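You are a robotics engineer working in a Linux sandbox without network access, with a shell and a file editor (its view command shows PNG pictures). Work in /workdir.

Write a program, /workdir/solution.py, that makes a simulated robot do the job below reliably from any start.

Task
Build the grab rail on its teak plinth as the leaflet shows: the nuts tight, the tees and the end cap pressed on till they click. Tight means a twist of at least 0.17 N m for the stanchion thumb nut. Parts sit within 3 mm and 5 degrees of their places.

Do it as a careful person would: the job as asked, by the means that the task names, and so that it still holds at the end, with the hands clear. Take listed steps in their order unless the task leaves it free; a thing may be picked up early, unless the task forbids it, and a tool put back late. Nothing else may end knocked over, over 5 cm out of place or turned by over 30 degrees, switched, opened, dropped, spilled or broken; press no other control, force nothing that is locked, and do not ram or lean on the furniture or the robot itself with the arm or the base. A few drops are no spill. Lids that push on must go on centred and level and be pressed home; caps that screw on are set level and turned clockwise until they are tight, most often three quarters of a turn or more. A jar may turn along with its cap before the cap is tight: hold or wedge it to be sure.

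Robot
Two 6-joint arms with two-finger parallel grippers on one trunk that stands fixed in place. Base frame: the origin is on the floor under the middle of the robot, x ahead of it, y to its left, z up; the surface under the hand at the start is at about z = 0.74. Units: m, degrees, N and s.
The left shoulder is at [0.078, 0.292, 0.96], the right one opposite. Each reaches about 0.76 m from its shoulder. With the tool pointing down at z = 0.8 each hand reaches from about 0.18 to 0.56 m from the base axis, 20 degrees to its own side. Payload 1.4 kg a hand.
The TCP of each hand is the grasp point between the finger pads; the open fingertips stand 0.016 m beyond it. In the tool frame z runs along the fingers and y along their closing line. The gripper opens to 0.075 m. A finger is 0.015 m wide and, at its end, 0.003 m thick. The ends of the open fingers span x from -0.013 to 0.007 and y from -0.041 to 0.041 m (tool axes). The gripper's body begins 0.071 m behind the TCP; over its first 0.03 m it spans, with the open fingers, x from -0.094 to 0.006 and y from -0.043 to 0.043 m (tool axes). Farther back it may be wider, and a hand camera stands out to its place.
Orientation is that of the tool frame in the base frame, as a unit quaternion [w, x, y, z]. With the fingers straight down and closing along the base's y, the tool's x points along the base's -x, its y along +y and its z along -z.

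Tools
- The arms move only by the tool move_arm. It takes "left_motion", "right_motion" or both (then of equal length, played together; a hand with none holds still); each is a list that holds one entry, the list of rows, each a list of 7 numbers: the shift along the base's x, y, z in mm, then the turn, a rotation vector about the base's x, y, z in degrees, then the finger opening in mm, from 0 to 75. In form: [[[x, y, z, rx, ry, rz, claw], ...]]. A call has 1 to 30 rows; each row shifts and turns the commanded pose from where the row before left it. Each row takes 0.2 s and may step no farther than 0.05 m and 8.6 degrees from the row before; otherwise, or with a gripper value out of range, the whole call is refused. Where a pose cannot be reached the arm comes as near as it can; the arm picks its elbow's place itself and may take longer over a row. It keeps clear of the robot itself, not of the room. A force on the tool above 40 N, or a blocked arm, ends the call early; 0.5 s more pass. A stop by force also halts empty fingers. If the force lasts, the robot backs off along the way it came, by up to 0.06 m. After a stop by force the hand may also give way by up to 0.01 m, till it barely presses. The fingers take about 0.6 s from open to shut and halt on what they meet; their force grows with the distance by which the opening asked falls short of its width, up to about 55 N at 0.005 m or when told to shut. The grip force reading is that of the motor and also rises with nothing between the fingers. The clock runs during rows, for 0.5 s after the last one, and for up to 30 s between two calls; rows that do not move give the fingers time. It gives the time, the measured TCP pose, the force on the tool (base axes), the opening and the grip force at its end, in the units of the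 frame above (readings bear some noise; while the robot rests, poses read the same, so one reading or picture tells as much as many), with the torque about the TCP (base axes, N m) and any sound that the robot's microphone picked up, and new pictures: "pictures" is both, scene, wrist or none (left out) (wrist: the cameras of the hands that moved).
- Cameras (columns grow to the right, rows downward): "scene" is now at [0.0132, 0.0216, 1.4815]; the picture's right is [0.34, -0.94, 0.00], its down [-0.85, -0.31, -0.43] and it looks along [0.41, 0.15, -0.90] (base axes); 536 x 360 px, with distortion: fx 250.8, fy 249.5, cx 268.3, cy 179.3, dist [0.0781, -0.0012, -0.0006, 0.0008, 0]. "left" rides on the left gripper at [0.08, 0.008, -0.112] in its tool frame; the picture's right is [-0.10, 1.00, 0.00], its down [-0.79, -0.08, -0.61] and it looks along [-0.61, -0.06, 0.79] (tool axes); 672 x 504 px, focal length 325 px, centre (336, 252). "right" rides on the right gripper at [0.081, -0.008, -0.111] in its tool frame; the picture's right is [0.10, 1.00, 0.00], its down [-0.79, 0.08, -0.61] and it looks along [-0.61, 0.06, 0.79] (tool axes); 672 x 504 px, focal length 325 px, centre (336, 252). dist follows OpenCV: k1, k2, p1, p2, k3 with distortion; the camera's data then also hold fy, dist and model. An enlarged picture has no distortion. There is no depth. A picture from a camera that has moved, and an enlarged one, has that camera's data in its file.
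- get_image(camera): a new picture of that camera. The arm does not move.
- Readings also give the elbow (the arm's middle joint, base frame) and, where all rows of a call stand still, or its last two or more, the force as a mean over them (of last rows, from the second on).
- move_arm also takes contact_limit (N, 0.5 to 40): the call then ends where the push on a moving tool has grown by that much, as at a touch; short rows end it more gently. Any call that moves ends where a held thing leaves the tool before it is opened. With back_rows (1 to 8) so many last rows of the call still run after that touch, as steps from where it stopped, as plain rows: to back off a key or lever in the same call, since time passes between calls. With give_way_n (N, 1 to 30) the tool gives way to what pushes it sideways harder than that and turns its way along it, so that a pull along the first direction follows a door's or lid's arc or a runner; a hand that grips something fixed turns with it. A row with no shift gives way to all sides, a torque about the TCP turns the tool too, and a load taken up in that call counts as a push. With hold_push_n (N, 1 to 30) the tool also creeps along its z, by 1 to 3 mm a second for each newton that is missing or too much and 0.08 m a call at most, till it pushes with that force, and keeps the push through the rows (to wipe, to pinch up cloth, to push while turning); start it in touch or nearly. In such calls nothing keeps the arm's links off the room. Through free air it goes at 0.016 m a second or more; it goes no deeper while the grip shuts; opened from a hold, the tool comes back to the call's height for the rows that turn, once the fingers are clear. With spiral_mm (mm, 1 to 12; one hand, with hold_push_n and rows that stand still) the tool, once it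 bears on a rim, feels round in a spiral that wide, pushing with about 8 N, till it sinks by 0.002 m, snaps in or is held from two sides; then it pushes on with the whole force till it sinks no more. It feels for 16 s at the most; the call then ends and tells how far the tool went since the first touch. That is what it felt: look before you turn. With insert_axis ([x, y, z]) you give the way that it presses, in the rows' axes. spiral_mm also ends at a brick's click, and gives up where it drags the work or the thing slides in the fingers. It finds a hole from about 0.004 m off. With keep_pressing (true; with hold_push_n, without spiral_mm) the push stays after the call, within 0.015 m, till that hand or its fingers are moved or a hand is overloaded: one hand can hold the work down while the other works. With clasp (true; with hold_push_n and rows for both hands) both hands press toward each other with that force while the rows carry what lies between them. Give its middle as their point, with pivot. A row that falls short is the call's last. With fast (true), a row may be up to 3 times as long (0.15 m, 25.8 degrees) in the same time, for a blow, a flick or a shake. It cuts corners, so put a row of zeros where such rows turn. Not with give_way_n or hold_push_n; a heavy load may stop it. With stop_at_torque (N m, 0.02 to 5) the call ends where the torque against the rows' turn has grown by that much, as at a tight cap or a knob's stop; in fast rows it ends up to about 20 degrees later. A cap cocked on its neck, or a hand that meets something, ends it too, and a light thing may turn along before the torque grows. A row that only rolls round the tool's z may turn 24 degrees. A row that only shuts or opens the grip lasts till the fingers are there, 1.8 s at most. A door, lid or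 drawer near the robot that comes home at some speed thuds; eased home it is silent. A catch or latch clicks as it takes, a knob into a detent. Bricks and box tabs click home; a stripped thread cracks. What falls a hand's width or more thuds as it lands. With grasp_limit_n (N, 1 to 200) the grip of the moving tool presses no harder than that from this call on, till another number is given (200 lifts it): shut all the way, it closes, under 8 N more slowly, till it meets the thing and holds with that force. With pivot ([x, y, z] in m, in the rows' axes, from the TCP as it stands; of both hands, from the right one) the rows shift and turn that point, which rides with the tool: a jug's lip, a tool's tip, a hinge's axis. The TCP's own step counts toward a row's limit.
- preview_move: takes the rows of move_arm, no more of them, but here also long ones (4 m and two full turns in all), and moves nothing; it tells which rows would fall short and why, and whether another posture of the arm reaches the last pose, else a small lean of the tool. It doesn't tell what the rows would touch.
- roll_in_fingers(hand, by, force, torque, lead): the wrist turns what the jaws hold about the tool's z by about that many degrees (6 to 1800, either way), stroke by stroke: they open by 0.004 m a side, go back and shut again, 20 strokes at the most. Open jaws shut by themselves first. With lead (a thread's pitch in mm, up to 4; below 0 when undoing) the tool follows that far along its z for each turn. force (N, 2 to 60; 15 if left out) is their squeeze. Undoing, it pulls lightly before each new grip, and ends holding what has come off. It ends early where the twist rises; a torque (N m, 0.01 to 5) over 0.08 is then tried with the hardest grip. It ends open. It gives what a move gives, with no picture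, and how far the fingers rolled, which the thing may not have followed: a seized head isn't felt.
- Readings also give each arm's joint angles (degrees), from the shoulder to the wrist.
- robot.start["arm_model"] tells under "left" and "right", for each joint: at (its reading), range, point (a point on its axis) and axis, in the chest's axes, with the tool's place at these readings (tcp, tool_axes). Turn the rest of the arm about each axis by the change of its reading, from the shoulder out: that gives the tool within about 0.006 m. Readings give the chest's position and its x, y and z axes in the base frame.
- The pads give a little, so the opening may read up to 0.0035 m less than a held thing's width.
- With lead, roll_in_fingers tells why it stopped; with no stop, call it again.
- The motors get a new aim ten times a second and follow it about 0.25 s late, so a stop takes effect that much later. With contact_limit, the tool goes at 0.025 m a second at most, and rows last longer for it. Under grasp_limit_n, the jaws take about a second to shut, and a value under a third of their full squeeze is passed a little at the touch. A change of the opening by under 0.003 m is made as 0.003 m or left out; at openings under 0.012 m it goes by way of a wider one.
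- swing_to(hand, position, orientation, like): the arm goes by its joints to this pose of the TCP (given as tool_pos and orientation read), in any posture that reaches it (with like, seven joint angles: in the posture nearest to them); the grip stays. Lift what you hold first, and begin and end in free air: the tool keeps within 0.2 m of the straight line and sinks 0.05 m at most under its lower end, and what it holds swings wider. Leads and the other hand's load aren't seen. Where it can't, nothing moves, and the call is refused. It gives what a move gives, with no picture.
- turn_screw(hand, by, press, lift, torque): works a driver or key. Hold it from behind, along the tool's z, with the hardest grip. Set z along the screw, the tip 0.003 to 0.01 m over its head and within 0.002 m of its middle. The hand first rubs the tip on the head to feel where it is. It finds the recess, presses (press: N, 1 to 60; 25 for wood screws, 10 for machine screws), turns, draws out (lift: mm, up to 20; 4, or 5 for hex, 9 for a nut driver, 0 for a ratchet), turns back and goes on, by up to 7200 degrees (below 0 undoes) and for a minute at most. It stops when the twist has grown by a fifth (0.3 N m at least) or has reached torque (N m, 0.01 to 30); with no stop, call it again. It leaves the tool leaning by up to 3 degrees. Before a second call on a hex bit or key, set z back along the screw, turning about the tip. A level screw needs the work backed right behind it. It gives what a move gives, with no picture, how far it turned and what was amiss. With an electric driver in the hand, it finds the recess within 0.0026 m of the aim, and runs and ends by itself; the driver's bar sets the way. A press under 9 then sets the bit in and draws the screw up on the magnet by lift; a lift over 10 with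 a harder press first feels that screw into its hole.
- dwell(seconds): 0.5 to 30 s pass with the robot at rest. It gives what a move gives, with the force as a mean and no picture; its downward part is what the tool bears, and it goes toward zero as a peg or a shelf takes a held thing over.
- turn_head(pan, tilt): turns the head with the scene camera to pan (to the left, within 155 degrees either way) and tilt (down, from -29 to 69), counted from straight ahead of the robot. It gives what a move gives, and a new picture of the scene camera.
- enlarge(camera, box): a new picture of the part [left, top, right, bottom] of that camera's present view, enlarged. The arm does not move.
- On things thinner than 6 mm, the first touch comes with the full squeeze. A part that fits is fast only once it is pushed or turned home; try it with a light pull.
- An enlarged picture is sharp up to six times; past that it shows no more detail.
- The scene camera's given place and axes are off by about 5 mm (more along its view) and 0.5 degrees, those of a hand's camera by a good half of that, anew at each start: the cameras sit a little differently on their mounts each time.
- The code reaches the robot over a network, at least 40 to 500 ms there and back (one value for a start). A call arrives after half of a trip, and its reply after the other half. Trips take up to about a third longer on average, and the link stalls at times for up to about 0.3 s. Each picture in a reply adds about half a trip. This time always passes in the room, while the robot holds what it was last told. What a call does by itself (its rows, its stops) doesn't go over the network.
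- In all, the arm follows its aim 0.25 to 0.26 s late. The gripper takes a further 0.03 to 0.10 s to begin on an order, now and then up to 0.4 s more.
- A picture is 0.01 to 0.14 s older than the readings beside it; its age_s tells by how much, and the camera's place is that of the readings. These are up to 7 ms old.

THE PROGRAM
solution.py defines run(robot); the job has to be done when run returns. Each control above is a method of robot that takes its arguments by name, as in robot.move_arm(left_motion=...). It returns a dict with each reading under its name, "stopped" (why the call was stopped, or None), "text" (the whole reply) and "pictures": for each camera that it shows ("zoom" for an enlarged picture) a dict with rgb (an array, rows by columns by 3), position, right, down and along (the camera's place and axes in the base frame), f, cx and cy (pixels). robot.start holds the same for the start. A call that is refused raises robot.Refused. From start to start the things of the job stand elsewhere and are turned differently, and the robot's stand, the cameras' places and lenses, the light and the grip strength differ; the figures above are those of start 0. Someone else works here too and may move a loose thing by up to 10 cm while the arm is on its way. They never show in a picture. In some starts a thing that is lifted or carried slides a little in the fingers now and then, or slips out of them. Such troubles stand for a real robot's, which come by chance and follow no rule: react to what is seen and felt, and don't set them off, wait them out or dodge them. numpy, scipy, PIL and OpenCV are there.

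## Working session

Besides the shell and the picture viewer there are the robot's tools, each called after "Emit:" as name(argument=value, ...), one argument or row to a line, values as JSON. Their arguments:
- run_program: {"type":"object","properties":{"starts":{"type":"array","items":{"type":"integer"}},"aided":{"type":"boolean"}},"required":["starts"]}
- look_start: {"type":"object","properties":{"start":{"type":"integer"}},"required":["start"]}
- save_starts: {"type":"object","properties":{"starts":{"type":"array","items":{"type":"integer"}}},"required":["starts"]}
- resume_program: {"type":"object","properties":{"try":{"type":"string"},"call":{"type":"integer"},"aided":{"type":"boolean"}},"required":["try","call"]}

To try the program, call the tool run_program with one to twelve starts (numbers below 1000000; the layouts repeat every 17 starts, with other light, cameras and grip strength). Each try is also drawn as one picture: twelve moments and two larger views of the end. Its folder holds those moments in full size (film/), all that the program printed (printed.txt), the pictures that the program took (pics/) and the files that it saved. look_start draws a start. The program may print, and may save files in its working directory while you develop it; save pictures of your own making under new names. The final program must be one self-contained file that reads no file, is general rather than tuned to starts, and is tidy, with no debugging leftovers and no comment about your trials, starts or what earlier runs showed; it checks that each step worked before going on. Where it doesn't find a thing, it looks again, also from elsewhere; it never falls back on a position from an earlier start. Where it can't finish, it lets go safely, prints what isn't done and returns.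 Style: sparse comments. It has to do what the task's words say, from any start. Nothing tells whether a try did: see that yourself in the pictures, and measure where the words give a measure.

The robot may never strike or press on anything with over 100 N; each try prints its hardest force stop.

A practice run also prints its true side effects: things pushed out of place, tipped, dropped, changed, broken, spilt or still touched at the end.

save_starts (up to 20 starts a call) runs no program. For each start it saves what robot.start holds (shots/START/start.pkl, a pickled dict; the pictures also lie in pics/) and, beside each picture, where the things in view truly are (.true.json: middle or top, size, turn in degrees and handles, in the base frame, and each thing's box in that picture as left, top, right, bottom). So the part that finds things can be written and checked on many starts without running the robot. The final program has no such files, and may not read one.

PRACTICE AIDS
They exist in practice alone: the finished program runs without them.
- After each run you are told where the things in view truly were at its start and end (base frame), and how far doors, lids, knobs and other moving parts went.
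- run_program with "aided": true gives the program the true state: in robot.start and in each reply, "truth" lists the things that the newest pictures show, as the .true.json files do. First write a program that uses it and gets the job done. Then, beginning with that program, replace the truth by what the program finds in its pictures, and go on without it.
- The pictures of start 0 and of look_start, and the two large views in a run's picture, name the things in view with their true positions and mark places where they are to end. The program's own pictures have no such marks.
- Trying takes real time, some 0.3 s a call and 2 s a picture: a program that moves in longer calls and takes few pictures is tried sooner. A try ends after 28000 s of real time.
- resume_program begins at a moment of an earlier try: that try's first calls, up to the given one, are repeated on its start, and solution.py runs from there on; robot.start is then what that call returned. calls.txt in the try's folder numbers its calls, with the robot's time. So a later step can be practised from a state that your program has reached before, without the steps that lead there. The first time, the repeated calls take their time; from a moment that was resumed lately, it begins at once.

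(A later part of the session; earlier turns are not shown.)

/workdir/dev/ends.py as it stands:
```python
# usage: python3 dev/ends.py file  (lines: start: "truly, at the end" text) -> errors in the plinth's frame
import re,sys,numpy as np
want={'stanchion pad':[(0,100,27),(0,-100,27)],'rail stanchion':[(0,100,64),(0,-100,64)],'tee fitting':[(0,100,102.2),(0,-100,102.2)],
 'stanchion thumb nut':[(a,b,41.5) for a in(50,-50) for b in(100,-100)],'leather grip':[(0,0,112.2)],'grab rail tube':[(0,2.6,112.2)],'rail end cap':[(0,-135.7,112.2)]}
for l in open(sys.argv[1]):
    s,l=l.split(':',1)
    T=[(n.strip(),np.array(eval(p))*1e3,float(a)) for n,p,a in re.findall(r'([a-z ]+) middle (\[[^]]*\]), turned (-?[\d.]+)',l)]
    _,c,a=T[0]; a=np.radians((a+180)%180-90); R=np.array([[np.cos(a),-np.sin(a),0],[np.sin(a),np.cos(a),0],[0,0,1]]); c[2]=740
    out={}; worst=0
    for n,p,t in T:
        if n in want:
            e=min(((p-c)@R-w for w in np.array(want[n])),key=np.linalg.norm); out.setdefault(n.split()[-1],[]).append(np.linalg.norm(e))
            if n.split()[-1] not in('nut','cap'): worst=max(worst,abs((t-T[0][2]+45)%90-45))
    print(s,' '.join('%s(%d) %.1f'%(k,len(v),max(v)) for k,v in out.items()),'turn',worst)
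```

Emit:
run_program(
  starts=[510,512,513,514,515,516,517,518,520,521],
  aided=false,
)

```text
start 510: the program ran to its end; ended at 1482 s after 701 calls; force stops 0; side effects: none; picture: runs/087_start510/film.png
truly, at the start (base frame, m): teak plinth middle [0.344, 0.137, 0.763], turned -93.0 degrees; stanchion pad middle [0.316, 0.318, 0.744], turned -91.0 degrees; rail stanchion middle [0.326, 0.389, 0.773], turned -98.0 degrees; stanchion pad middle [0.305, -0.068, 0.744], turned -83.0 degrees; rail stanchion middle [0.32, -0.181, 0.773], turned -92.0 degrees; leather grip middle [0.535, 0.136, 0.769], turned 174.0 degrees; grab rail tube middle [0.478, 0.151, 0.764], turned 174.0 degrees; tee fitting middle [0.457, 0.417, 0.755], turned 96.0 degrees; tee fitting middle [0.52, -0.041, 0.755], turned 25.0 degrees; stanchion thumb nut middle [0.51, 0.339, 0.747], turned 134.0 degrees; stanchion thumb nut middle [0.369, 0.476, 0.747], turned -152.0 degrees; stanchion thumb nut middle [0.447, -0.077, 0.747], turned 27.0 degrees; stanchion thumb nut middle [0.423, -0.134, 0.747], turned 0.0 degrees; rail end cap middle [0.501, -0.188, 0.753], turned 152.0 degrees; teal vinyl pleat middle [0.29, -0.318, 0.756], turned 0.0 degrees; blue vinyl bolster middle [0.375, -0.318, 0.759], turned 0.0 degrees
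truly, at the end (base frame, m): teak plinth middle [0.343, 0.137, 0.763], turned -93.0 degrees; stanchion pad middle [0.348, 0.237, 0.767], turned -93.0 degrees; rail stanchion middle [0.348, 0.237, 0.804], turned -94.0 degrees; stanchion pad middle [0.337, 0.037, 0.767], turned -93.0 degrees; rail stanchion middle [0.337, 0.038, 0.804], turned -94.0 degrees; leather grip middle [0.342, 0.137, 0.85], turned 177.0 degrees; grab rail tube middle [0.342, 0.14, 0.851], turned 177.0 degrees; tee fitting middle [0.348, 0.237, 0.842], turned 87.0 degrees; tee fitting middle [0.337, 0.038, 0.842], turned 86.0 degrees; stanchion thumb nut middle [0.299, 0.24, 0.782], turned 119.0 degrees; stanchion thumb nut middle [0.399, 0.234, 0.782], turned -125.0 degrees; stanchion thumb nut middle [0.288, 0.04, 0.782], turned 53.0 degrees; stanchion thumb nut middle [0.388, 0.034, 0.782], turned -16.0 degrees; rail end cap middle [0.335, 0.001, 0.851], turned 177.0 degrees; blue vinyl bolster middle [0.375, -0.318, 0.759], turned 0.0 degrees; teal vinyl pleat middle [0.29, -0.318, 0.756], turned 0.0 degrees
The grab rail is built.

start 512: the program ran to its end; ended at 1558 s after 826 calls; force stops 0; side effects: none; picture: runs/087_start512/film.png
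truly, at the start (base frame, m): teak plinth middle [0.254, 0.108, 0.763], turned -84.0 degrees; stanchion pad middle [0.236, 0.356, 0.744], turned 94.0 degrees; rail stanchion middle [0.284, 0.441, 0.773], turned -65.0 degrees; stanchion pad middle [0.228, -0.099, 0.744], turned -79.0 degrees; rail stanchion middle [0.295, -0.17, 0.773], turned -86.0 degrees; leather grip middle [0.443, 0.108, 0.769], turned -179.0 degrees; grab rail tube middle [0.385, 0.115, 0.764], turned -179.0 degrees; tee fitting middle [0.4, 0.464, 0.755], turned 129.0 degrees; tee fitting middle [0.461, -0.212, 0.755], turned -176.0 degrees; stanchion thumb nut middle [0.45, 0.341, 0.747], turned -135.0 degrees; stanchion thumb nut middle [0.421, 0.395, 0.747], turned 21.0 degrees; stanchion thumb nut middle [0.419, -0.063, 0.747], turned 32.0 degrees; stanchion thumb nut middle [0.504, -0.123, 0.747], turned -24.0 degrees; rail end cap middle [0.333, -0.082, 0.753], turned 12.0 degrees; tube rest middle [0.414, 0.108, 0.755], turned -89.0 degrees; blue vinyl bolster middle [0.275, -0.318, 0.759], turned 0.0 degrees
truly, at the end (base frame, m): teak plinth middle [0.298, 0.109, 0.763], turned -88.0 degrees; stanchion pad middle [0.293, 0.208, 0.767], turned 92.0 degrees; rail stanchion middle [0.294, 0.208, 0.804], turned -88.0 degrees; stanchion pad middle [0.301, 0.009, 0.767], turned -88.0 degrees; rail stanchion middle [0.302, 0.008, 0.804], turned -88.0 degrees; leather grip middle [0.298, 0.108, 0.85], turned 4.0 degrees; grab rail tube middle [0.298, 0.111, 0.851], turned -178.0 degrees; tee fitting middle [0.294, 0.208, 0.842], turned 92.0 degrees; tee fitting middle [0.302, 0.008, 0.842], turned 92.0 degrees; stanchion thumb nut middle [0.244, 0.207, 0.782], turned 133.0 degrees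; stanchion thumb nut middle [0.344, 0.211, 0.782], turned -29.0 degrees; stanchion thumb nut middle [0.251, 0.007, 0.782], turned 82.0 degrees; stanchion thumb nut middle [0.351, 0.011, 0.782], turned 46.0 degrees; rail end cap middle [0.303, -0.028, 0.851], turned -178.0 degrees; white vinyl pleat middle [0.36, -0.318, 0.756], turned 0.0 degrees; blue vinyl bolster middle [0.275, -0.318, 0.759], turned 0.0 degrees
The grab rail is built.

start 513: the program ran to its end; ended at 1704 s after 777 calls; force stops 0; side effects: none; picture: runs/087_start513/film.png
truly, at the start (base frame, m): teak plinth middle [0.331, 0.089, 0.763], turned -96.0 degrees; stanchion pad middle [0.335, 0.288, 0.744], turned -86.0 degrees; rail stanchion middle [0.407, 0.361, 0.773], turned 83.0 degrees; stanchion pad middle [0.351, -0.129, 0.744], turned -90.0 degrees; rail stanchion middle [0.311, -0.215, 0.773], turned 86.0 degrees; leather grip middle [0.531, 0.062, 0.769], turned -179.0 degrees; grab rail tube middle [0.472, 0.07, 0.764], turned -179.0 degrees; tee fitting middle [0.551, 0.231, 0.755], turned -167.0 degrees; tee fitting middle [0.603, -0.264, 0.755], turned 45.0 degrees; stanchion thumb nut middle [0.515, 0.288, 0.747], turned -90.0 degrees; stanchion thumb nut middle [0.454, 0.288, 0.747], turned -85.0 degrees; stanchion thumb nut middle [0.465, -0.162, 0.747], turned -97.0 degrees; stanchion thumb nut middle [0.488, -0.105, 0.747], turned 113.0 degrees; rail end cap middle [0.554, -0.075, 0.753], turned -6.0 degrees; teal vinyl pleat middle [0.29, -0.368, 0.756], turned 0.0 degrees; blue vinyl bolster middle [0.375, -0.368, 0.759], turned 0.0 degrees
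truly, at the end (base frame, m): teak plinth middle [0.329, 0.089, 0.763], turned -96.0 degrees; stanchion pad middle [0.34, 0.188, 0.767], turned -96.0 degrees; rail stanchion middle [0.34, 0.189, 0.804], turned 83.0 degrees; stanchion pad middle [0.319, -0.009, 0.767], turned -96.0 degrees; rail stanchion middle [0.318, -0.01, 0.804], turned 84.0 degrees; leather grip middle [0.329, 0.09, 0.85], turned -6.0 degrees; grab rail tube middle [0.329, 0.093, 0.851], turned 174.0 degrees; tee fitting middle [0.34, 0.189, 0.842], turned 84.0 degrees; tee fitting middle [0.318, -0.01, 0.842], turned 84.0 degrees; stanchion thumb nut middle [0.39, 0.183, 0.782], turned -127.0 degrees; stanchion thumb nut middle [0.29, 0.194, 0.782], turned -102.0 degrees; stanchion thumb nut middle [0.368, -0.016, 0.782], turned -94.0 degrees; stanchion thumb nut middle [0.269, -0.005, 0.782], turned 155.0 degrees; rail end cap middle [0.314, -0.046, 0.851], turned 174.0 degrees; blue vinyl bolster middle [0.375, -0.368, 0.759], turned 0.0 degrees; teal vinyl pleat middle [0.29, -0.368, 0.756], turned 0.0 degrees
Trying again, for the pad is not where it was.
The grab rail is built.

start 514: the program ran to its end; ended at 1397 s after 725 calls; force stops 0; side effects: none; picture: runs/087_start514/film.png
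truly, at the start (base frame, m): teak plinth middle [0.239, 0.114, 0.763], turned -100.0 degrees; stanchion pad middle [0.245, 0.312, 0.744], turned -84.0 degrees; rail stanchion middle [0.273, 0.411, 0.773], turned -117.0 degrees; stanchion pad middle [0.24, -0.085, 0.744], turned -93.0 degrees; rail stanchion middle [0.211, -0.161, 0.773], turned -78.0 degrees; leather grip middle [0.456, 0.143, 0.769], turned 178.0 degrees; grab rail tube middle [0.398, 0.153, 0.764], turned 178.0 degrees; tee fitting middle [0.527, 0.395, 0.755], turned -28.0 degrees; tee fitting middle [0.365, -0.103, 0.755], turned -113.0 degrees; stanchion thumb nut middle [0.452, 0.284, 0.747], turned -62.0 degrees; stanchion thumb nut middle [0.397, 0.345, 0.747], turned -97.0 degrees; stanchion thumb nut middle [0.471, -0.064, 0.747], turned 178.0 degrees; stanchion thumb nut middle [0.436, -0.181, 0.747], turned -26.0 degrees; rail end cap middle [0.486, -0.157, 0.753], turned 82.0 degrees; blue vinyl bolster middle [0.275, -0.318, 0.759], turned 0.0 degrees; tube rest middle [0.427, 0.144, 0.755], turned -92.0 degrees
truly, at the end (base frame, m): teak plinth middle [0.296, 0.113, 0.763], turned -86.0 degrees; stanchion pad middle [0.289, 0.212, 0.767], turned -86.0 degrees; rail stanchion middle [0.29, 0.212, 0.804], turned -86.0 degrees; stanchion pad middle [0.302, 0.013, 0.767], turned -86.0 degrees; rail stanchion middle [0.302, 0.014, 0.804], turned -86.0 degrees; leather grip middle [0.458, 0.144, 0.769], turned 180.0 degrees; grab rail tube middle [0.4, 0.153, 0.764], turned 180.0 degrees; tee fitting middle [0.34, 0.363, 0.755], turned -68.0 degrees; tee fitting middle [0.365, -0.103, 0.755], turned -113.0 degrees; stanchion thumb nut middle [0.24, 0.21, 0.782], turned 128.0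 degrees; stanchion thumb nut middle [0.34, 0.216, 0.782], turned -125.0 degrees; stanchion thumb nut middle [0.253, 0.01, 0.782], turned 170.0 degrees; stanchion thumb nut middle [0.353, 0.016, 0.782], turned -34.0 degrees; rail end cap middle [0.486, -0.157, 0.753], turned 82.0 degrees; white vinyl pleat middle [0.36, -0.318, 0.756], turned 0.0 degrees; blue vinyl bolster middle [0.275, -0.318, 0.759], turned 0.0 degrees
Trying again, for the left arm did not get there.
Trying again, for the left arm did not get there.
Trying again, for the left arm did not get there.
Trying again, for the left arm did not get there.
Trying again, for the left arm did not get there.
Stopped at the left tee: the left arm did not get there. Not done: the left tee, the right tee, the grip and the tube, the end cap, centring the grip

start 515: the program ran to its end; ended at 1597 s after 791 calls; force stops 0; side effects: none; picture: runs/087_start515/film.png
truly, at the start (base frame, m): teak plinth middle [0.416, 0.147, 0.763], turned -92.0 degrees; stanchion pad middle [0.372, 0.343, 0.744], turned -85.0 degrees; rail stanchion middle [0.418, 0.409, 0.773], turned -92.0 degrees; stanchion pad middle [0.394, -0.058, 0.744], turned -96.0 degrees; rail stanchion middle [0.362, -0.162, 0.773], turned -108.0 degrees; leather grip middle [0.595, 0.199, 0.769], turned -177.0 degrees; grab rail tube middle [0.536, 0.205, 0.764], turned -177.0 degrees; tee fitting middle [0.535, 0.419, 0.755], turned 106.0 degrees; tee fitting middle [0.504, -0.145, 0.755], turned 104.0 degrees; stanchion thumb nut middle [0.653, 0.401, 0.747], turned 117.0 degrees; stanchion thumb nut middle [0.6, 0.457, 0.747], turned -71.0 degrees; stanchion thumb nut middle [0.584, -0.238, 0.747], turned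 161.0 degrees; stanchion thumb nut middle [0.609, -0.067, 0.747], turned 150.0 degrees; rail end cap middle [0.621, -0.001, 0.753], turned -137.0 degrees; teal vinyl pleat middle [0.34, -0.318, 0.756], turned 0.0 degrees; blue vinyl bolster middle [0.425, -0.318, 0.759], turned 0.0 degrees
truly, at the end (base frame, m): teak plinth middle [0.415, 0.147, 0.763], turned -92.0 degrees; stanchion pad middle [0.418, 0.246, 0.767], turned -92.0 degrees; rail stanchion middle [0.418, 0.246, 0.804], turned -92.0 degrees; stanchion pad middle [0.411, 0.047, 0.767], turned -91.0 degrees; rail stanchion middle [0.411, 0.047, 0.804], turned -92.0 degrees; leather grip middle [0.415, 0.147, 0.85], turned -2.0 degrees; grab rail tube middle [0.415, 0.15, 0.851], turned 178.0 degrees; tee fitting middle [0.418, 0.246, 0.842], turned 88.0 degrees; tee fitting middle [0.411, 0.047, 0.842], turned 88.0 degrees; stanchion thumb nut middle [0.368, 0.248, 0.782], turned 84.0 degrees; stanchion thumb nut middle [0.468, 0.245, 0.782], turned -105.0 degrees; stanchion thumb nut middle [0.462, 0.045, 0.782], turned -171.0 degrees; stanchion thumb nut middle [0.362, 0.049, 0.782], turned 157.0 degrees; rail end cap middle [0.41, 0.01, 0.851], turned -2.0 degrees; teal vinyl pleat middle [0.34, -0.318, 0.756], turned 0.0 degrees; blue vinyl bolster middle [0.425, -0.318, 0.759], turned 0.0 degrees
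Trying again, for the stanchion is not in the fingers as it should be.
The grab rail is built.

start 516: the program ran to its end; ended at 1636 s after 923 calls; force stops 0; side effects: none; picture: runs/087_start516/film.png
truly, at the start (base frame, m): teak plinth middle [0.287, 0.066, 0.763], turned -84.0 degrees; stanchion pad middle [0.28, 0.275, 0.744], turned -90.0 degrees; rail stanchion middle [0.297, 0.379, 0.773], turned -148.0 degrees; stanchion pad middle [0.305, -0.129, 0.744], turned -92.0 degrees; rail stanchion middle [0.266, -0.196, 0.773], turned -84.0 degrees; leather grip middle [0.481, 0.115, 0.769], turned 176.0 degrees; grab rail tube middle [0.423, 0.127, 0.764], turned 176.0 degrees; tee fitting middle [0.401, 0.329, 0.755], turned 171.0 degrees; tee fitting middle [0.474, -0.068, 0.755], turned 102.0 degrees; stanchion thumb nut middle [0.479, 0.296, 0.747], turned -76.0 degrees; stanchion thumb nut middle [0.478, 0.359, 0.747], turned -72.0 degrees; stanchion thumb nut middle [0.545, -0.257, 0.747], turned 93.0 degrees; stanchion thumb nut middle [0.46, -0.16, 0.747], turned 19.0 degrees; rail end cap middle [0.496, -0.233, 0.753], turned 10.0 degrees; tube rest middle [0.452, 0.117, 0.755], turned -94.0 degrees; blue vinyl bolster middle [0.325, -0.368, 0.759], turned 0.0 degrees
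truly, at the end (base frame, m): teak plinth middle [0.295, 0.064, 0.763], turned -91.0 degrees; stanchion pad middle [0.297, 0.163, 0.767], turned -91.0 degrees; rail stanchion middle [0.296, 0.163, 0.804], turned 89.0 degrees; stanchion pad middle [0.293, -0.036, 0.767], turned -91.0 degrees; rail stanchion middle [0.293, -0.036, 0.804], turned -91.0 degrees; leather grip middle [0.295, 0.064, 0.85], turned -1.0 degrees; grab rail tube middle [0.295, 0.066, 0.851], turned 179.0 degrees; tee fitting middle [0.296, 0.163, 0.842], turned 89.0 degrees; tee fitting middle [0.293, -0.036, 0.842], turned 89.0 degrees; stanchion thumb nut middle [0.247, 0.165, 0.782], turned -167.0 degrees; stanchion thumb nut middle [0.346, 0.163, 0.782], turned -121.0 degrees; stanchion thumb nut middle [0.344, -0.037, 0.782], turned 123.0 degrees; stanchion thumb nut middle [0.244, -0.035, 0.782], turned 68.0 degrees; rail end cap middle [0.293, -0.073, 0.851], turned -1.0 degrees; blue vinyl bolster middle [0.325, -0.368, 0.759], turned 0.0 degrees; teal vinyl pleat middle [0.24, -0.368, 0.756], turned 0.0 degrees
The grab rail is built.

start 517: the program ran to its end; ended at 1378 s after 713 calls; force stops 0; side effects: none; picture: runs/087_start517/film.png
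truly, at the start (base frame, m): teak plinth middle [0.429, 0.027, 0.763], turned -97.0 degrees; stanchion pad middle [0.453, 0.221, 0.744], turned -91.0 degrees; rail stanchion middle [0.41, 0.319, 0.773], turned 124.0 degrees; stanchion pad middle [0.528, -0.174, 0.744], turned -98.0 degrees; rail stanchion middle [0.438, -0.248, 0.773], turned -89.0 degrees; leather grip middle [0.622, 0.028, 0.769], turned 179.0 degrees; grab rail tube middle [0.564, 0.037, 0.764], turned 179.0 degrees; tee fitting middle [0.531, 0.332, 0.755], turned -27.0 degrees; tee fitting middle [0.584, -0.27, 0.755], turned -152.0 degrees; stanchion thumb nut middle [0.596, 0.245, 0.747], turned 30.0 degrees; stanchion thumb nut middle [0.646, 0.255, 0.747], turned 72.0 degrees; stanchion thumb nut middle [0.759, -0.186, 0.747], turned 155.0 degrees; stanchion thumb nut middle [0.458, -0.302, 0.747], turned 110.0 degrees; rail end cap middle [0.654, -0.191, 0.753], turned -56.0 degrees; teal vinyl pleat middle [0.39, -0.418, 0.756], turned 0.0 degrees; blue vinyl bolster middle [0.475, -0.418, 0.759], turned 0.0 degrees
truly, at the end (base frame, m): teak plinth middle [0.428, 0.026, 0.763], turned -97.0 degrees; stanchion pad middle [0.44, 0.125, 0.767], turned -97.0 degrees; rail stanchion middle [0.441, 0.125, 0.804], turned 83.0 degrees; stanchion pad middle [0.415, -0.072, 0.767], turned -97.0 degrees; rail stanchion middle [0.415, -0.072, 0.804], turned -97.0 degrees; leather grip middle [0.428, 0.028, 0.85], turned 173.0 degrees; grab rail tube middle [0.428, 0.029, 0.851], turned 173.0 degrees; tee fitting middle [0.441, 0.125, 0.842], turned 83.0 degrees; tee fitting middle [0.415, -0.072, 0.842], turned 83.0 degrees; stanchion thumb nut middle [0.391, 0.132, 0.782], turned 13.0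 degrees; stanchion thumb nut middle [0.49, 0.12, 0.782], turned 36.0 degrees; stanchion thumb nut middle [0.366, -0.067, 0.782], turned -161.0 degrees; stanchion thumb nut middle [0.465, -0.079, 0.782], turned 114.0 degrees; rail end cap middle [0.41, -0.109, 0.851], turned 173.0 degrees; teal vinyl pleat middle [0.39, -0.418, 0.756], turned 0.0 degrees; blue vinyl bolster middle [0.475, -0.418, 0.759], turned 0.0 degrees
Trying again, for the fingers did not close on the nut.
The grab rail is built.

start 518: the program ran to its end; ended at 1352 s after 702 calls; force stops 0; side effects: none; picture: runs/087_start518/film.png
truly, at the start (base frame, m): teak plinth middle [0.319, 0.079, 0.763], turned -90.0 degrees; stanchion pad middle [0.328, 0.295, 0.744], turned -71.0 degrees; rail stanchion middle [0.446, 0.351, 0.773], turned -7.0 degrees; stanchion pad middle [0.274, -0.116, 0.744], turned -94.0 degrees; rail stanchion middle [0.277, -0.188, 0.773], turned -96.0 degrees; leather grip middle [0.491, 0.075, 0.769], turned -180.0 degrees; grab rail tube middle [0.433, 0.083, 0.764], turned -180.0 degrees; tee fitting middle [0.365, 0.404, 0.755], turned 2.0 degrees; tee fitting middle [0.382, -0.117, 0.755], turned -25.0 degrees; stanchion thumb nut middle [0.509, 0.221, 0.747], turned 136.0 degrees; stanchion thumb nut middle [0.531, 0.299, 0.747], turned -172.0 degrees; stanchion thumb nut middle [0.468, -0.172, 0.747], turned -165.0 degrees; stanchion thumb nut middle [0.456, -0.225, 0.747], turned -169.0 degrees; rail end cap middle [0.404, -0.222, 0.753], turned -78.0 degrees; tube rest middle [0.462, 0.075, 0.755], turned -90.0 degrees; blue vinyl bolster middle [0.325, -0.368, 0.759], turned 0.0 degrees
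truly, at the end (base frame, m): teak plinth middle [0.318, 0.079, 0.763], turned -90.0 degrees; stanchion pad middle [0.318, 0.178, 0.767], turned -90.0 degrees; rail stanchion middle [0.318, 0.179, 0.804], turned -90.0 degrees; stanchion pad middle [0.318, -0.021, 0.767], turned -90.0 degrees; rail stanchion middle [0.318, -0.021, 0.804], turned -90.0 degrees; leather grip middle [0.318, 0.079, 0.85], turned 0.0 degrees; grab rail tube middle [0.318, 0.082, 0.851], turned 180.0 degrees; tee fitting middle [0.318, 0.179, 0.842], turned 90.0 degrees; tee fitting middle [0.318, -0.021, 0.842], turned 90.0 degrees; stanchion thumb nut middle [0.268, 0.179, 0.782], turned -70.0 degrees; stanchion thumb nut middle [0.368, 0.179, 0.782], turned 156.0 degrees; stanchion thumb nut middle [0.268, -0.021, 0.782], turned -118.0 degrees; stanchion thumb nut middle [0.368, -0.021, 0.782], turned -141.0 degrees; rail end cap middle [0.318, -0.057, 0.851], turned 180.0 degrees; blue vinyl bolster middle [0.325, -0.368, 0.759], turned 0.0 degrees; white vinyl pleat middle [0.41, -0.368, 0.756], turned 0.0 degrees
Trying again, for the nut is not where it was.
The grab rail is built.

start 520: the program ran to its end; ended at 1678 s after 789 calls; force stops 0; side effects: none; picture: runs/087_start520/film.png
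truly, at the start (base frame, m): teak plinth middle [0.394, 0.134, 0.763], turned -91.0 degrees; stanchion pad middle [0.392, 0.329, 0.744], turned -88.0 degrees; rail stanchion middle [0.369, 0.39, 0.773], turned -92.0 degrees; stanchion pad middle [0.425, -0.058, 0.744], turned -103.0 degrees; rail stanchion middle [0.377, -0.137, 0.773], turned -95.0 degrees; leather grip middle [0.599, 0.144, 0.769], turned -178.0 degrees; grab rail tube middle [0.541, 0.15, 0.764], turned -178.0 degrees; tee fitting middle [0.644, 0.377, 0.755], turned -53.0 degrees; tee fitting middle [0.526, -0.175, 0.755], turned 11.0 degrees; stanchion thumb nut middle [0.399, 0.448, 0.747], turned -4.0 degrees; stanchion thumb nut middle [0.501, 0.381, 0.747], turned -79.0 degrees; stanchion thumb nut middle [0.424, -0.196, 0.747], turned -18.0 degrees; stanchion thumb nut middle [0.586, -0.173, 0.747], turned -60.0 degrees; rail end cap middle [0.597, -0.099, 0.753], turned 55.0 degrees; teal vinyl pleat middle [0.34, -0.318, 0.756], turned 0.0 degrees; blue vinyl bolster middle [0.425, -0.318, 0.759], turned 0.0 degrees
truly, at the end (base frame, m): teak plinth middle [0.393, 0.134, 0.763], turned -91.0 degrees; stanchion pad middle [0.396, 0.234, 0.767], turned -91.0 degrees; rail stanchion middle [0.395, 0.233, 0.804], turned -91.0 degrees; stanchion pad middle [0.391, 0.033, 0.767], turned -91.0 degrees; rail stanchion middle [0.391, 0.035, 0.804], turned -91.0 degrees; leather grip middle [0.393, 0.134, 0.85], turned -1.0 degrees; grab rail tube middle [0.393, 0.137, 0.851], turned 179.0 degrees; tee fitting middle [0.395, 0.233, 0.842], turned -91.0 degrees; tee fitting middle [0.391, 0.035, 0.842], turned 89.0 degrees; stanchion thumb nut middle [0.445, 0.233, 0.782], turned -32.0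 degrees; stanchion thumb nut middle [0.345, 0.235, 0.782], turned -109.0 degrees; stanchion thumb nut middle [0.441, 0.033, 0.782], turned -49.0 degrees; stanchion thumb nut middle [0.341, 0.035, 0.782], turned -30.0 degrees; rail end cap middle [0.39, -0.003, 0.851], turned 179.0 degrees; teal vinyl pleat middle [0.34, -0.318, 0.756], turned 0.0 degrees; blue vinyl bolster middle [0.425, -0.318, 0.759], turned 0.0 degrees
Trying again, for the nut is not where it was.
Trying again, for stopped in row 3 (right hand): the held thing left the tool; the commanded pose is now the measured one.
The grab rail is built.

start 521: the program ran to its end; ended at 1630 s after 873 calls; force stops 0; side effects: none; picture: runs/087_start521/film.png
truly, at the start (base frame, m): teak plinth middle [0.217, 0.118, 0.763], turned -87.0 degrees; stanchion pad middle [0.224, 0.321, 0.744], turned -95.0 degrees; rail stanchion middle [0.231, 0.411, 0.773], turned -93.0 degrees; stanchion pad middle [0.208, -0.088, 0.744], turned -91.0 degrees; rail stanchion middle [0.225, -0.175, 0.773], turned 71.0 degrees; leather grip middle [0.416, 0.163, 0.769], turned -172.0 degrees; grab rail tube middle [0.358, 0.163, 0.764], turned -172.0 degrees; tee fitting middle [0.41, 0.43, 0.755], turned 44.0 degrees; tee fitting middle [0.392, -0.048, 0.765], turned -93.0 degrees; stanchion thumb nut middle [0.482, 0.41, 0.747], turned -22.0 degrees; stanchion thumb nut middle [0.442, 0.314, 0.747], turned 79.0 degrees; stanchion thumb nut middle [0.443, -0.14, 0.747], turned -167.0 degrees; stanchion thumb nut middle [0.334, -0.142, 0.747], turned -82.0 degrees; rail end cap middle [0.447, -0.025, 0.753], turned 141.0 degrees; tube rest middle [0.388, 0.159, 0.755], turned -82.0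 degrees; blue vinyl bolster middle [0.275, -0.318, 0.759], turned 0.0 degrees
truly, at the end (base frame, m): teak plinth middle [0.282, 0.117, 0.763], turned -87.0 degrees; stanchion pad middle [0.277, 0.216, 0.767], turned -87.0 degrees; rail stanchion middle [0.277, 0.217, 0.804], turned -87.0 degrees; stanchion pad middle [0.287, 0.017, 0.767], turned -87.0 degrees; rail stanchion middle [0.288, 0.018, 0.804], turned 93.0 degrees; leather grip middle [0.282, 0.118, 0.85], turned -177.0 degrees; grab rail tube middle [0.282, 0.12, 0.851], turned -177.0 degrees; tee fitting middle [0.276, 0.217, 0.842], turned 93.0 degrees; tee fitting middle [0.288, 0.018, 0.842], turned 93.0 degrees; stanchion thumb nut middle [0.327, 0.22, 0.782], turned -70.0 degrees; stanchion thumb nut middle [0.227, 0.214, 0.782], turned -70.0 degrees; stanchion thumb nut middle [0.237, 0.015, 0.782], turned -156.0 degrees; stanchion thumb nut middle [0.337, 0.02, 0.782], turned -68.0 degrees; rail end cap middle [0.29, -0.019, 0.851], turned 3.0 degrees; white vinyl pleat middle [0.36, -0.318, 0.756], turned 0.0 degrees; blue vinyl bolster middle [0.275, -0.318, 0.759], turned 0.0 degrees
Trying again, for stopped in row 6 (right hand): the held thing left the tool; the commanded pose is now the measured one.
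The grab rail is built.
```

```bash
cd /workdir
cat > /tmp/e87.txt <<'EOF'
510: teak plinth middle [0.343, 0.137, 0.763], turned -93.0 degrees; stanchion pad middle [0.348, 0.237, 0.767], turned -93.0 degrees; rail stanchion middle [0.348, 0.237, 0.804], turned -94.0 degrees; stanchion pad middle [0.337, 0.037, 0.767], turned -93.0 degrees; rail stanchion middle [0.337, 0.038, 0.804], turned -94.0 degrees; leather grip middle [0.342, 0.137, 0.85], turned 177.0 degrees; grab rail tube middle [0.342, 0.14, 0.851], turned 177.0 degrees; tee fitting middle [0.348, 0.237, 0.842], turned 87.0 degrees; tee fitting middle [0.337, 0.038, 0.842], turned 86.0 degrees; stanchion thumb nut middle [0.299, 0.24, 0.782], turned 119.0 degrees; stanchion thumb nut middle [0.399, 0.234, 0.782], turned -125.0 degrees; stanchion thumb nut middle [0.288, 0.04, 0.782], turned 53.0 degrees; stanchion thumb nut middle [0.388, 0.034, 0.782], turned -16.0 degrees; rail end cap middle [0.335, 0.001, 0.851], turned 177.0 degrees
512: teak plinth middle [0.298, 0.109, 0.763], turned -88.0 degrees; stanchion pad middle [0.293, 0.208, 0.767], turned 92.0 degrees; rail stanchion middle [0.294, 0.208, 0.804], turned -88.0 degrees; stanchion pad middle [0.301, 0.009, 0.767], turned -88.0 degrees; rail stanchion middle [0.302, 0.008, 0.804], turned -88.0 degrees; leather grip middle [0.298, 0.108, 0.85], turned 4.0 degrees; grab rail tube middle [0.298, 0.111, 0.851], turned -178.0 degrees; tee fitting middle [0.294, 0.208, 0.842], turned 92.0 degrees; tee fitting middle [0.302, 0.008, 0.842], turned 92.0 degrees; stanchion thumb nut middle [0.244, 0.207, 0.782], turned 133.0 degrees; stanchion thumb nut middle [0.344, 0.211, 0.782], turned -29.0 degrees; stanchion thumb nut middle [0.251, 0.007, 0.782],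 turned 82.0 degrees; stanchion thumb nut middle [0.351, 0.011, 0.782], turned 46.0 degrees; rail end cap middle [0.303, -0.028, 0.851], turned -178.0 degrees
513: teak plinth middle [0.329, 0.089, 0.763], turned -96.0 degrees; stanchion pad middle [0.34, 0.188, 0.767], turned -96.0 degrees; rail stanchion middle [0.34, 0.189, 0.804], turned 83.0 degrees; stanchion pad middle [0.319, -0.009, 0.767], turned -96.0 degrees; rail stanchion middle [0.318, -0.01, 0.804], turned 84.0 degrees; leather grip middle [0.329, 0.09, 0.85], turned -6.0 degrees; grab rail tube middle [0.329, 0.093, 0.851], turned 174.0 degrees; tee fitting middle [0.34, 0.189, 0.842], turned 84.0 degrees; tee fitting middle [0.318, -0.01, 0.842], turned 84.0 degrees; stanchion thumb nut middle [0.39, 0.183, 0.782], turned -127.0 degrees; stanchion thumb nut middle [0.29, 0.194, 0.782], turned -102.0 degrees; stanchion thumb nut middle [0.368, -0.016, 0.782], turned -94.0 degrees; stanchion thumb nut middle [0.269, -0.005, 0.782], turned 155.0 degrees; rail end cap middle [0.314, -0.046, 0.851], turned 174.0 degrees
515: teak plinth middle [0.415, 0.147, 0.763], turned -92.0 degrees; stanchion pad middle [0.418, 0.246, 0.767], turned -92.0 degrees; rail stanchion middle [0.418, 0.246, 0.804], turned -92.0 degrees; stanchion pad middle [0.411, 0.047, 0.767], turned -91.0 degrees; rail stanchion middle [0.411, 0.047, 0.804], turned -92.0 degrees; leather grip middle [0.415, 0.147, 0.85], turned -2.0 degrees; grab rail tube middle [0.415, 0.15, 0.851], turned 178.0 degrees; tee fitting middle [0.418, 0.246, 0.842], turned 88.0 degrees; tee fitting middle [0.411, 0.047, 0.842], turned 88.0 degrees; stanchion thumb nut middle [0.368, 0.248, 0.782], turned 84.0 degrees; stanchion thumb nut middle [0.468, 0.245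, 0.782], turned -105.0 degrees; stanchion thumb nut middle [0.462, 0.045, 0.782], turned -171.0 degrees; stanchion thumb nut middle [0.362, 0.049, 0.782], turned 157.0 degrees; rail end cap middle [0.41, 0.01, 0.851], turned -2.0 degrees
516: teak plinth middle [0.295, 0.064, 0.763], turned -91.0 degrees; stanchion pad middle [0.297, 0.163, 0.767], turned -91.0 degrees; rail stanchion middle [0.296, 0.163, 0.804], turned 89.0 degrees; stanchion pad middle [0.293, -0.036, 0.767], turned -91.0 degrees; rail stanchion middle [0.293, -0.036, 0.804], turned -91.0 degrees; leather grip middle [0.295, 0.064, 0.85], turned -1.0 degrees; grab rail tube middle [0.295, 0.066, 0.851], turned 179.0 degrees; tee fitting middle [0.296, 0.163, 0.842], turned 89.0 degrees; tee fitting middle [0.293, -0.036, 0.842], turned 89.0 degrees; stanchion thumb nut middle [0.247, 0.165, 0.782], turned -167.0 degrees; stanchion thumb nut middle [0.346, 0.163, 0.782], turned -121.0 degrees; stanchion thumb nut middle [0.344, -0.037, 0.782], turned 123.0 degrees; stanchion thumb nut middle [0.244, -0.035, 0.782], turned 68.0 degrees; rail end cap middle [0.293, -0.073, 0.851], turned -1.0 degrees
517: teak plinth middle [0.428, 0.026, 0.763], turned -97.0 degrees; stanchion pad middle [0.44, 0.125, 0.767], turned -97.0 degrees; rail stanchion middle [0.441, 0.125, 0.804], turned 83.0 degrees; stanchion pad middle [0.415, -0.072, 0.767], turned -97.0 degrees; rail stanchion middle [0.415, -0.072, 0.804], turned -97.0 degrees; leather grip middle [0.428, 0.028, 0.85], turned 173.0 degrees; grab rail tube middle [0.428, 0.029, 0.851], turned 173.0 degrees; tee fitting middle [0.441, 0.125, 0.842], turned 83.0 degrees; tee fitting middle [0.415, -0.072, 0.842], turned 83.0 degrees; stanchion thumb nut middle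 [0.391, 0.132, 0.782], turned 13.0 degrees; stanchion thumb nut middle [0.49, 0.12, 0.782], turned 36.0 degrees; stanchion thumb nut middle [0.366, -0.067, 0.782], turned -161.0 degrees; stanchion thumb nut middle [0.465, -0.079, 0.782], turned 114.0 degrees; rail end cap middle [0.41, -0.109, 0.851], turned 173.0 degrees
518: teak plinth middle [0.318, 0.079, 0.763], turned -90.0 degrees; stanchion pad middle [0.318, 0.178, 0.767], turned -90.0 degrees; rail stanchion middle [0.318, 0.179, 0.804], turned -90.0 degrees; stanchion pad middle [0.318, -0.021, 0.767], turned -90.0 degrees; rail stanchion middle [0.318, -0.021, 0.804], turned -90.0 degrees; leather grip middle [0.318, 0.079, 0.85], turned 0.0 degrees; grab rail tube middle [0.318, 0.082, 0.851], turned 180.0 degrees; tee fitting middle [0.318, 0.179, 0.842], turned 90.0 degrees; tee fitting middle [0.318, -0.021, 0.842], turned 90.0 degrees; stanchion thumb nut middle [0.268, 0.179, 0.782], turned -70.0 degrees; stanchion thumb nut middle [0.368, 0.179, 0.782], turned 156.0 degrees; stanchion thumb nut middle [0.268, -0.021, 0.782], turned -118.0 degrees; stanchion thumb nut middle [0.368, -0.021, 0.782], turned -141.0 degrees; rail end cap middle [0.318, -0.057, 0.851], turned 180.0 degrees
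520: teak plinth middle [0.393, 0.134, 0.763], turned -91.0 degrees; stanchion pad middle [0.396, 0.234, 0.767], turned -91.0 degrees; rail stanchion middle [0.395, 0.233, 0.804], turned -91.0 degrees; stanchion pad middle [0.391, 0.033, 0.767], turned -91.0 degrees; rail stanchion middle [0.391, 0.035, 0.804], turned -91.0 degrees; leather grip middle [0.393, 0.134, 0.85], turned -1.0 degrees; grab rail tube middle [0.393, 0.137, 0.851], turned 179.0 degrees; tee fitting middle [0.395, 0.233, 0.842], turned -91.0 degrees; tee fitting middle [0.391, 0.035, 0.842], turned 89.0 degrees; stanchion thumb nut middle [0.445, 0.233, 0.782], turned -32.0 degrees; stanchion thumb nut middle [0.345, 0.235, 0.782], turned -109.0 degrees; stanchion thumb nut middle [0.441, 0.033, 0.782], turned -49.0 degrees; stanchion thumb nut middle [0.341, 0.035, 0.782], turned -30.0 degrees; rail end cap middle [0.39, -0.003, 0.851], turned 179.0 degrees
521: teak plinth middle [0.282, 0.117, 0.763], turned -87.0 degrees; stanchion pad middle [0.277, 0.216, 0.767], turned -87.0 degrees; rail stanchion middle [0.277, 0.217, 0.804], turned -87.0 degrees; stanchion pad middle [0.287, 0.017, 0.767], turned -87.0 degrees; rail stanchion middle [0.288, 0.018, 0.804], turned 93.0 degrees; leather grip middle [0.282, 0.118, 0.85], turned -177.0 degrees; grab rail tube middle [0.282, 0.12, 0.851], turned -177.0 degrees; tee fitting middle [0.276, 0.217, 0.842], turned 93.0 degrees; tee fitting middle [0.288, 0.018, 0.842], turned 93.0 degrees; stanchion thumb nut middle [0.327, 0.22, 0.782], turned -70.0 degrees; stanchion thumb nut middle [0.227, 0.214, 0.782], turned -70.0 degrees; stanchion thumb nut middle [0.237, 0.015, 0.782], turned -156.0 degrees; stanchion thumb nut middle [0.337, 0.02, 0.782],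 turned -68.0 degrees; rail end cap middle [0.29, -0.019, 0.851], turned 3.0 degrees
EOF
python3 dev/ends.py /tmp/e87.txt; grep turn_head runs/087_start514/calls.txt | tr '\n' ';'; echo; n=$(grep turn_head runs/087_start514/calls.txt | sed -n 4p | cut -d' ' -f1); sed -n "$((n-28)),$((n+32))p" runs/087_start514/calls.txt | tr '\n' ';'; sed -n 1,128p src/d_arm.py
```

```text
510 pad(2) 0.8 stanchion(2) 1.2 grip(1) 2.4 tube(1) 1.7 fitting(2) 1.2 nut(4) 1.0 cap(1) 1.6 turn 1.0
512 pad(2) 1.8 stanchion(2) 1.2 grip(1) 2.4 tube(1) 1.3 fitting(2) 1.2 nut(4) 0.8 cap(1) 1.8 turn 2.0
513 pad(2) 1.5 stanchion(2) 0.8 grip(1) 2.4 tube(1) 1.9 fitting(2) 0.8 nut(4) 1.0 cap(1) 1.5 turn 1.0
515 pad(2) 1.1 stanchion(2) 1.1 grip(1) 2.2 tube(1) 1.3 fitting(2) 1.1 nut(4) 1.0 cap(1) 1.8 turn 1.0
516 pad(2) 1.0 stanchion(2) 1.2 grip(1) 2.2 tube(1) 1.3 fitting(2) 1.3 nut(4) 0.9 cap(1) 1.8 turn 0
517 pad(2) 1.5 stanchion(2) 1.5 grip(1) 3.0 tube(1) 1.3 fitting(2) 1.5 nut(4) 1.0 cap(1) 1.9 turn 0
518 pad(2) 1.0 stanchion(2) 0.0 grip(1) 2.2 tube(1) 1.3 fitting(2) 0.2 nut(4) 0.5 cap(1) 1.2 turn 0
520 pad(2) 1.3 stanchion(2) 1.0 grip(1) 2.2 tube(1) 1.3 fitting(2) 1.0 nut(4) 0.6 cap(1) 1.9 turn 0
521 pad(2) 0.9 stanchion(2) 1.2 grip(1) 2.4 tube(1) 1.3 fitting(2) 1.2 nut(4) 0.8 cap(1) 1.6 turn 0
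6 15.0 s turn_head;40 75.4 s turn_head;78 152.7 s turn_head;630 1236.9 s turn_head;646 1266.3 s turn_head;662 1295.0 s turn_head;678 1324.5 s turn_head;694 1353.4 s turn_head;710 1382.6 s turn_head;719 1395.4 s turn_head;
602 1177.0 s swing_to;603 1178.1 s move_arm;604 1179.5 s move_arm;605 1179.7 s get_image;606 1180.0 s enlarge;607 1192.2 s move_arm;608 1193.7 s move_arm;609 1193.8 s enlarge;610 1200.0 s move_arm;611 1200.1 s enlarge;612 1203.3 s move_arm;613 1203.5 s enlarge;614 1205.9 s move_arm;615 1208.2 s move_arm;616 1209.8 s move_arm;617 1210.8 s move_arm;618 1213.8 s move_arm;619 1216.2 s move_arm;620 1217.9 s move_arm;621 1219.1 s move_arm;622 1220.6 s move_arm;623 1227.8 s move_arm;624 1228.7 s swing_to;625 1229.7 s move_arm;626 1231.2 s move_arm;627 1232.1 s swing_to;628 1233.1 s move_arm;629 1235.8 s move_arm;630 1236.9 s turn_head;631 1237.2 s enlarge;632 1237.4 s enlarge;633 1237.6 s enlarge;634 1237.8 s enlarge;635 1238.0 s enlarge;636 1238.3 s enlarge;637 1249.6 s move_arm;638 1249.7 s get_image;639 1250.1 s enlarge;640 1257.8 s move_arm;641 1258.7 s swing_to;642 1259.9 s move_arm;643 1261.4 s move_arm;644 1262.5 s move_arm;645 1265.1 s move_arm;646 1266.3 s turn_head;647 1266.5 s enlarge;648 1266.7 s enlarge;649 1266.9 s enlarge;650 1267.2 s enlarge;651 1267.4 s enlarge;652 1267.7 s enlarge;653 1278.8 s move_arm;654 1279.0 s get_image;655 1279.3 s enlarge;656 1286.9 s move_arm;657 1287.8 s swing_to;658 1288.9 s move_arm;659 1290.3 s move_arm;660 1291.2 s move_arm;661 1293.9 s move_arm;662 1295.0 s turn_head;

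# ---------------------------------------------------------------- arms

JOINTS = [0, 1, 3, 4, 5, 6]
UPRIGHT = np.array([0, 0, 90, 90, 90, 0]) * DEG
SMALL = 40 * MM
# An elbow that is bent less than EASY degrees is unsteady; it is used down to STRETCHED only at need.
EASY, STRETCHED = 34, 17
STIFFNESS = np.array([80, 80, 80, 20, 15, 15])
DEAD_BAND = np.array([0.24, 0.6, 0.42, 0.37, 0.44, 0.34]) * DEG
# Calibration of an arm: joint offsets, joint play, sag under load, camera mount, arm base.
CALIBRATION = np.r_[[0] * 6, np.array([0.2, 0.1, 0.1, 0.1, 0.12, 0.14]) * DEG, np.array([0.03, 0.03, 0.4]) * DEG, [0] * 12]
CALIBRATION_SPREAD = np.r_[[2 * DEG] * 6, [0.08 * DEG] * 6, np.array([0.06, 0.06, 0.3]) * DEG,
                           2 * MM, 2 * MM, 3.5 * MM, [0.3 * DEG] * 3, [1.5 * MM] * 3, [0.2 * DEG] * 3]


def from_quaternion(w, x, y, z):
    return Rotation.from_quat([x, y, z, w]).as_matrix()


class Arm:
    """Kinematics of one arm. Joint angles are those that the motors read; poses are true ones."""

    def __init__(self, name, start):
        model, chest = start['arm_model'][name], np.array(start['chest position'])
        self.name = name
        self.limits = np.radians(model['range'])[JOINTS].T
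        self.set_zero(np.radians(model['at'])[JOINTS], np.array(model['axis'])[JOINTS], np.array(model['point'])[JOINTS] + chest,
                      pose(model['tcp'] + chest, Rotation.from_matrix(np.array(model['tool_axes']).T).as_matrix()))
        self.lens = View(start['pictures'][name])
        self.mount = inv(self.home) @ self.lens.pose
        self.q = self.zero
        home, axes, points = self.chain(UPRIGHT)
        self.set_zero(UPRIGHT, axes, points, home)
        self.calibration = CALIBRATION.copy()
        self.hold()
        self.motion, self.sides, self.lag, self.run_ups = np.zeros(6), np.ones(6), np.zeros(6), 0
        self.claw, self.width = 75.0, start[name + '_width'] / MM
        self.force, self.torque = np.zeros(3), np.zeros(3)
        self.load, self.busy, self.way_out = None, False, EZ
        self.weight, self.weight_at, self.drift = 0.0, np.zeros(3), np.zeros(6)

    def hold(self):
        """Takes the present pose for the commanded one, which is about right after a stop."""
        self.aim, self.command, self.in_step = self.q.copy(), self.chain(self.q)[0], False

    def set_zero(self, zero, axes, points, home):
        self.zero, self.axes, self.points, self.home = zero, axes / np.linalg.norm(axes, axis=1)[:, None], points, home
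        self.screws = np.zeros((6, 4, 4))
        for screw, axis, point in zip(self.screws, self.axes, points):
            screw[:3, :3], screw[:3, 3] = np.cross(np.eye(3), axis), np.cross(point, axis)
        self.wrist = np.r_[points[5, :2], points[4, 2]]

    def chain(self, q):
        """Tool pose, joint axes and joint points of an ideal arm."""
        angle = (q - self.zero)[..., None, None]
        steps = np.eye(4) + np.sin(angle) * self.screws + (1 - np.cos(angle)) * (self.screws @ self.screws)
        for i in range(1, 6):
            steps[..., i, :, :] = steps[..., i - 1, :, :] @ steps[..., i, :, :]
        axes = (steps[..., :3, :3] @ self.axes[..., None])[..., 0]
        points = (steps[..., :3, :3] @ self.points[..., None])[..., 0] + steps[..., :3, 3]
        return steps[..., 5, :, :] @ self.home, axes, points

    def jacobian(self, q, point):
        _, axes, points = self.chain(q)
        return np.vstack([np.cross(axes, point - points).T, axes.T])

    def bend(self, q, motion, calibration):
        """True minus read joint angles."""
        T, axes, points = self.chain(q + calibration[:6])
        masses = [(1.3, (points[..., 1, :] + points[..., 2, :]) / 2), (1.0, (points[..., 2, :] + points[..., 3, :]) / 2),
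                  (0.45, points[..., 4, :]), (0.4, points[..., 5, :]), (0.6, points[..., 5, :] + 0.04 * T[..., :3, 2])]
        torque = np.zeros(q.shape)
        for last, (mass, centre) in enumerate(masses, 2):
            arm = centre[..., None, :] - points
            torque[..., :last] += 9.8 * mass * (axes[..., 1] * arm[..., 0] - axes[..., 0] * arm[..., 1])[..., :last]
        sag = np.r_[0, calibration[12:15], calibration[14], 0]
        return calibration[:6] + calibration[6:12] * np.clip(torque / 0.12 - motion, -1, 1) + sag * torque

    def true_chain(self, q, motion=0.0, calibration=None):
        calibration = self.calibration if calibration is None else calibration
        T, _, points = self.chain(q + self.bend(q, motion, calibration))
        base = shift(*self.points[0]) @ twist(calibration[21:]) @ shift(*-self.points[0])
        return base @ T, apply(base, points)

    def tool(self):
        return self.true_chain(self.q, self.motion)[0]

    def camera_mount(self, calibration=None):
        return self.mount @ twist((self.calibration if calibration is None else calibration)[15:21])

    def camera(self, calibration=None):
        return self.true_chain(self.q, self.motion, calibration)[0] @ self.camera_mount(calibration)

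    def solve(self, T, motion=0.0):
        """Joint angles for tool poses; NaN where the arm is too short."""
        T = shift(*self.points[0]) @ inv(twist(self.calibration[21:])) @ shift(*-self.points[0]) @ T @ inv(self.home)
        wrist = T[..., :3, :3] @ self.wrist + T[..., :3, 3] - self.points[0]
        azimuth = np.arctan2(wrist[..., 1], wrist[..., 0])
        rows = (T[..., 0, :3] + 1j * T[..., 1, :3]) * np.exp(-1j * azimuth)[..., None]
        R = np.stack([rows.real, rows.imag, T[..., 2, :3]], -2)
        pitch, lean = np.arctan2(R[..., 0, 2], R[..., 2, 2]), -np.arcsin(np.clip(R[..., 1, 2], -1, 1))
        roll = np.arctan2(R[..., 1, 0], R[..., 1, 1])
        # In the arm's plane, points are complex numbers: height + i * reach.
        shoulder, elbow, knuckle, end = ((p - self.points[0]) @ (1j, 0, 1) for p in (*self.points[1:4], self.wrist))
        span = wrist[..., 2] + 1j * np.hypot(wrist[..., 0], wrist[..., 1]) - (end - knuckle) * np.exp(1j * pitch) - shoulder
        upper, fore = elbow - shoulder, knuckle - elbow
        cosine = (abs(span) ** 2 - abs(upper) ** 2 - abs(fore) ** 2) / (2 * abs(upper) * abs(fore))
        fold = np.arccos(np.where(abs(cosine) < 1, cosine, np.nan)) - np.angle(fore / upper)
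        lift = np.angle(span * np.conj(upper + fore * np.exp(1j * fold)))
        q = UPRIGHT + np.stack([azimuth * self.axes[0, 2], lift, fold, wrap(pitch - lift - fold, 2 * math.pi),
                                lean * self.axes[4, 0], roll * self.axes[5, 2]], -1)
        return q - self.bend(q - self.calibration[:6], motion, self.calibration)

    def room(self, q, stretched=STRETCHED):
        """Degrees left to the nearest joint limit or to a stretched elbow."""
        low = np.r_[self.limits[0, :2], stretched * DEG, self.limits[0, 3:]]
        return np.nan_to_num(np.minimum(q - low, self.limits[1] - q).min(-1) / DEG, nan=-99)

    def read(self, reply):
        q = np.radians(reply[self.name + '_joint angles'])[JOINTS]
        T = self.chain(q)[0]
        weight = np.repeat([1 / (0.1 * MM), 1 / (0.04 * DEG)], 3)
        J = self.jacobian(q, T[:3, 3]) * weight[:, None]
        error = gap(T, pose(reply[self.name + '_tool_pos'], from_quaternion(*reply[self.name + '_orientation']))) * weight
        self.follow(q + np.linalg.solve(J.T @ J + np.eye(6) / (0.03 * DEG) ** 2, J.T @ error))
        self.width = reply[self.name + '_width'] / MM
```

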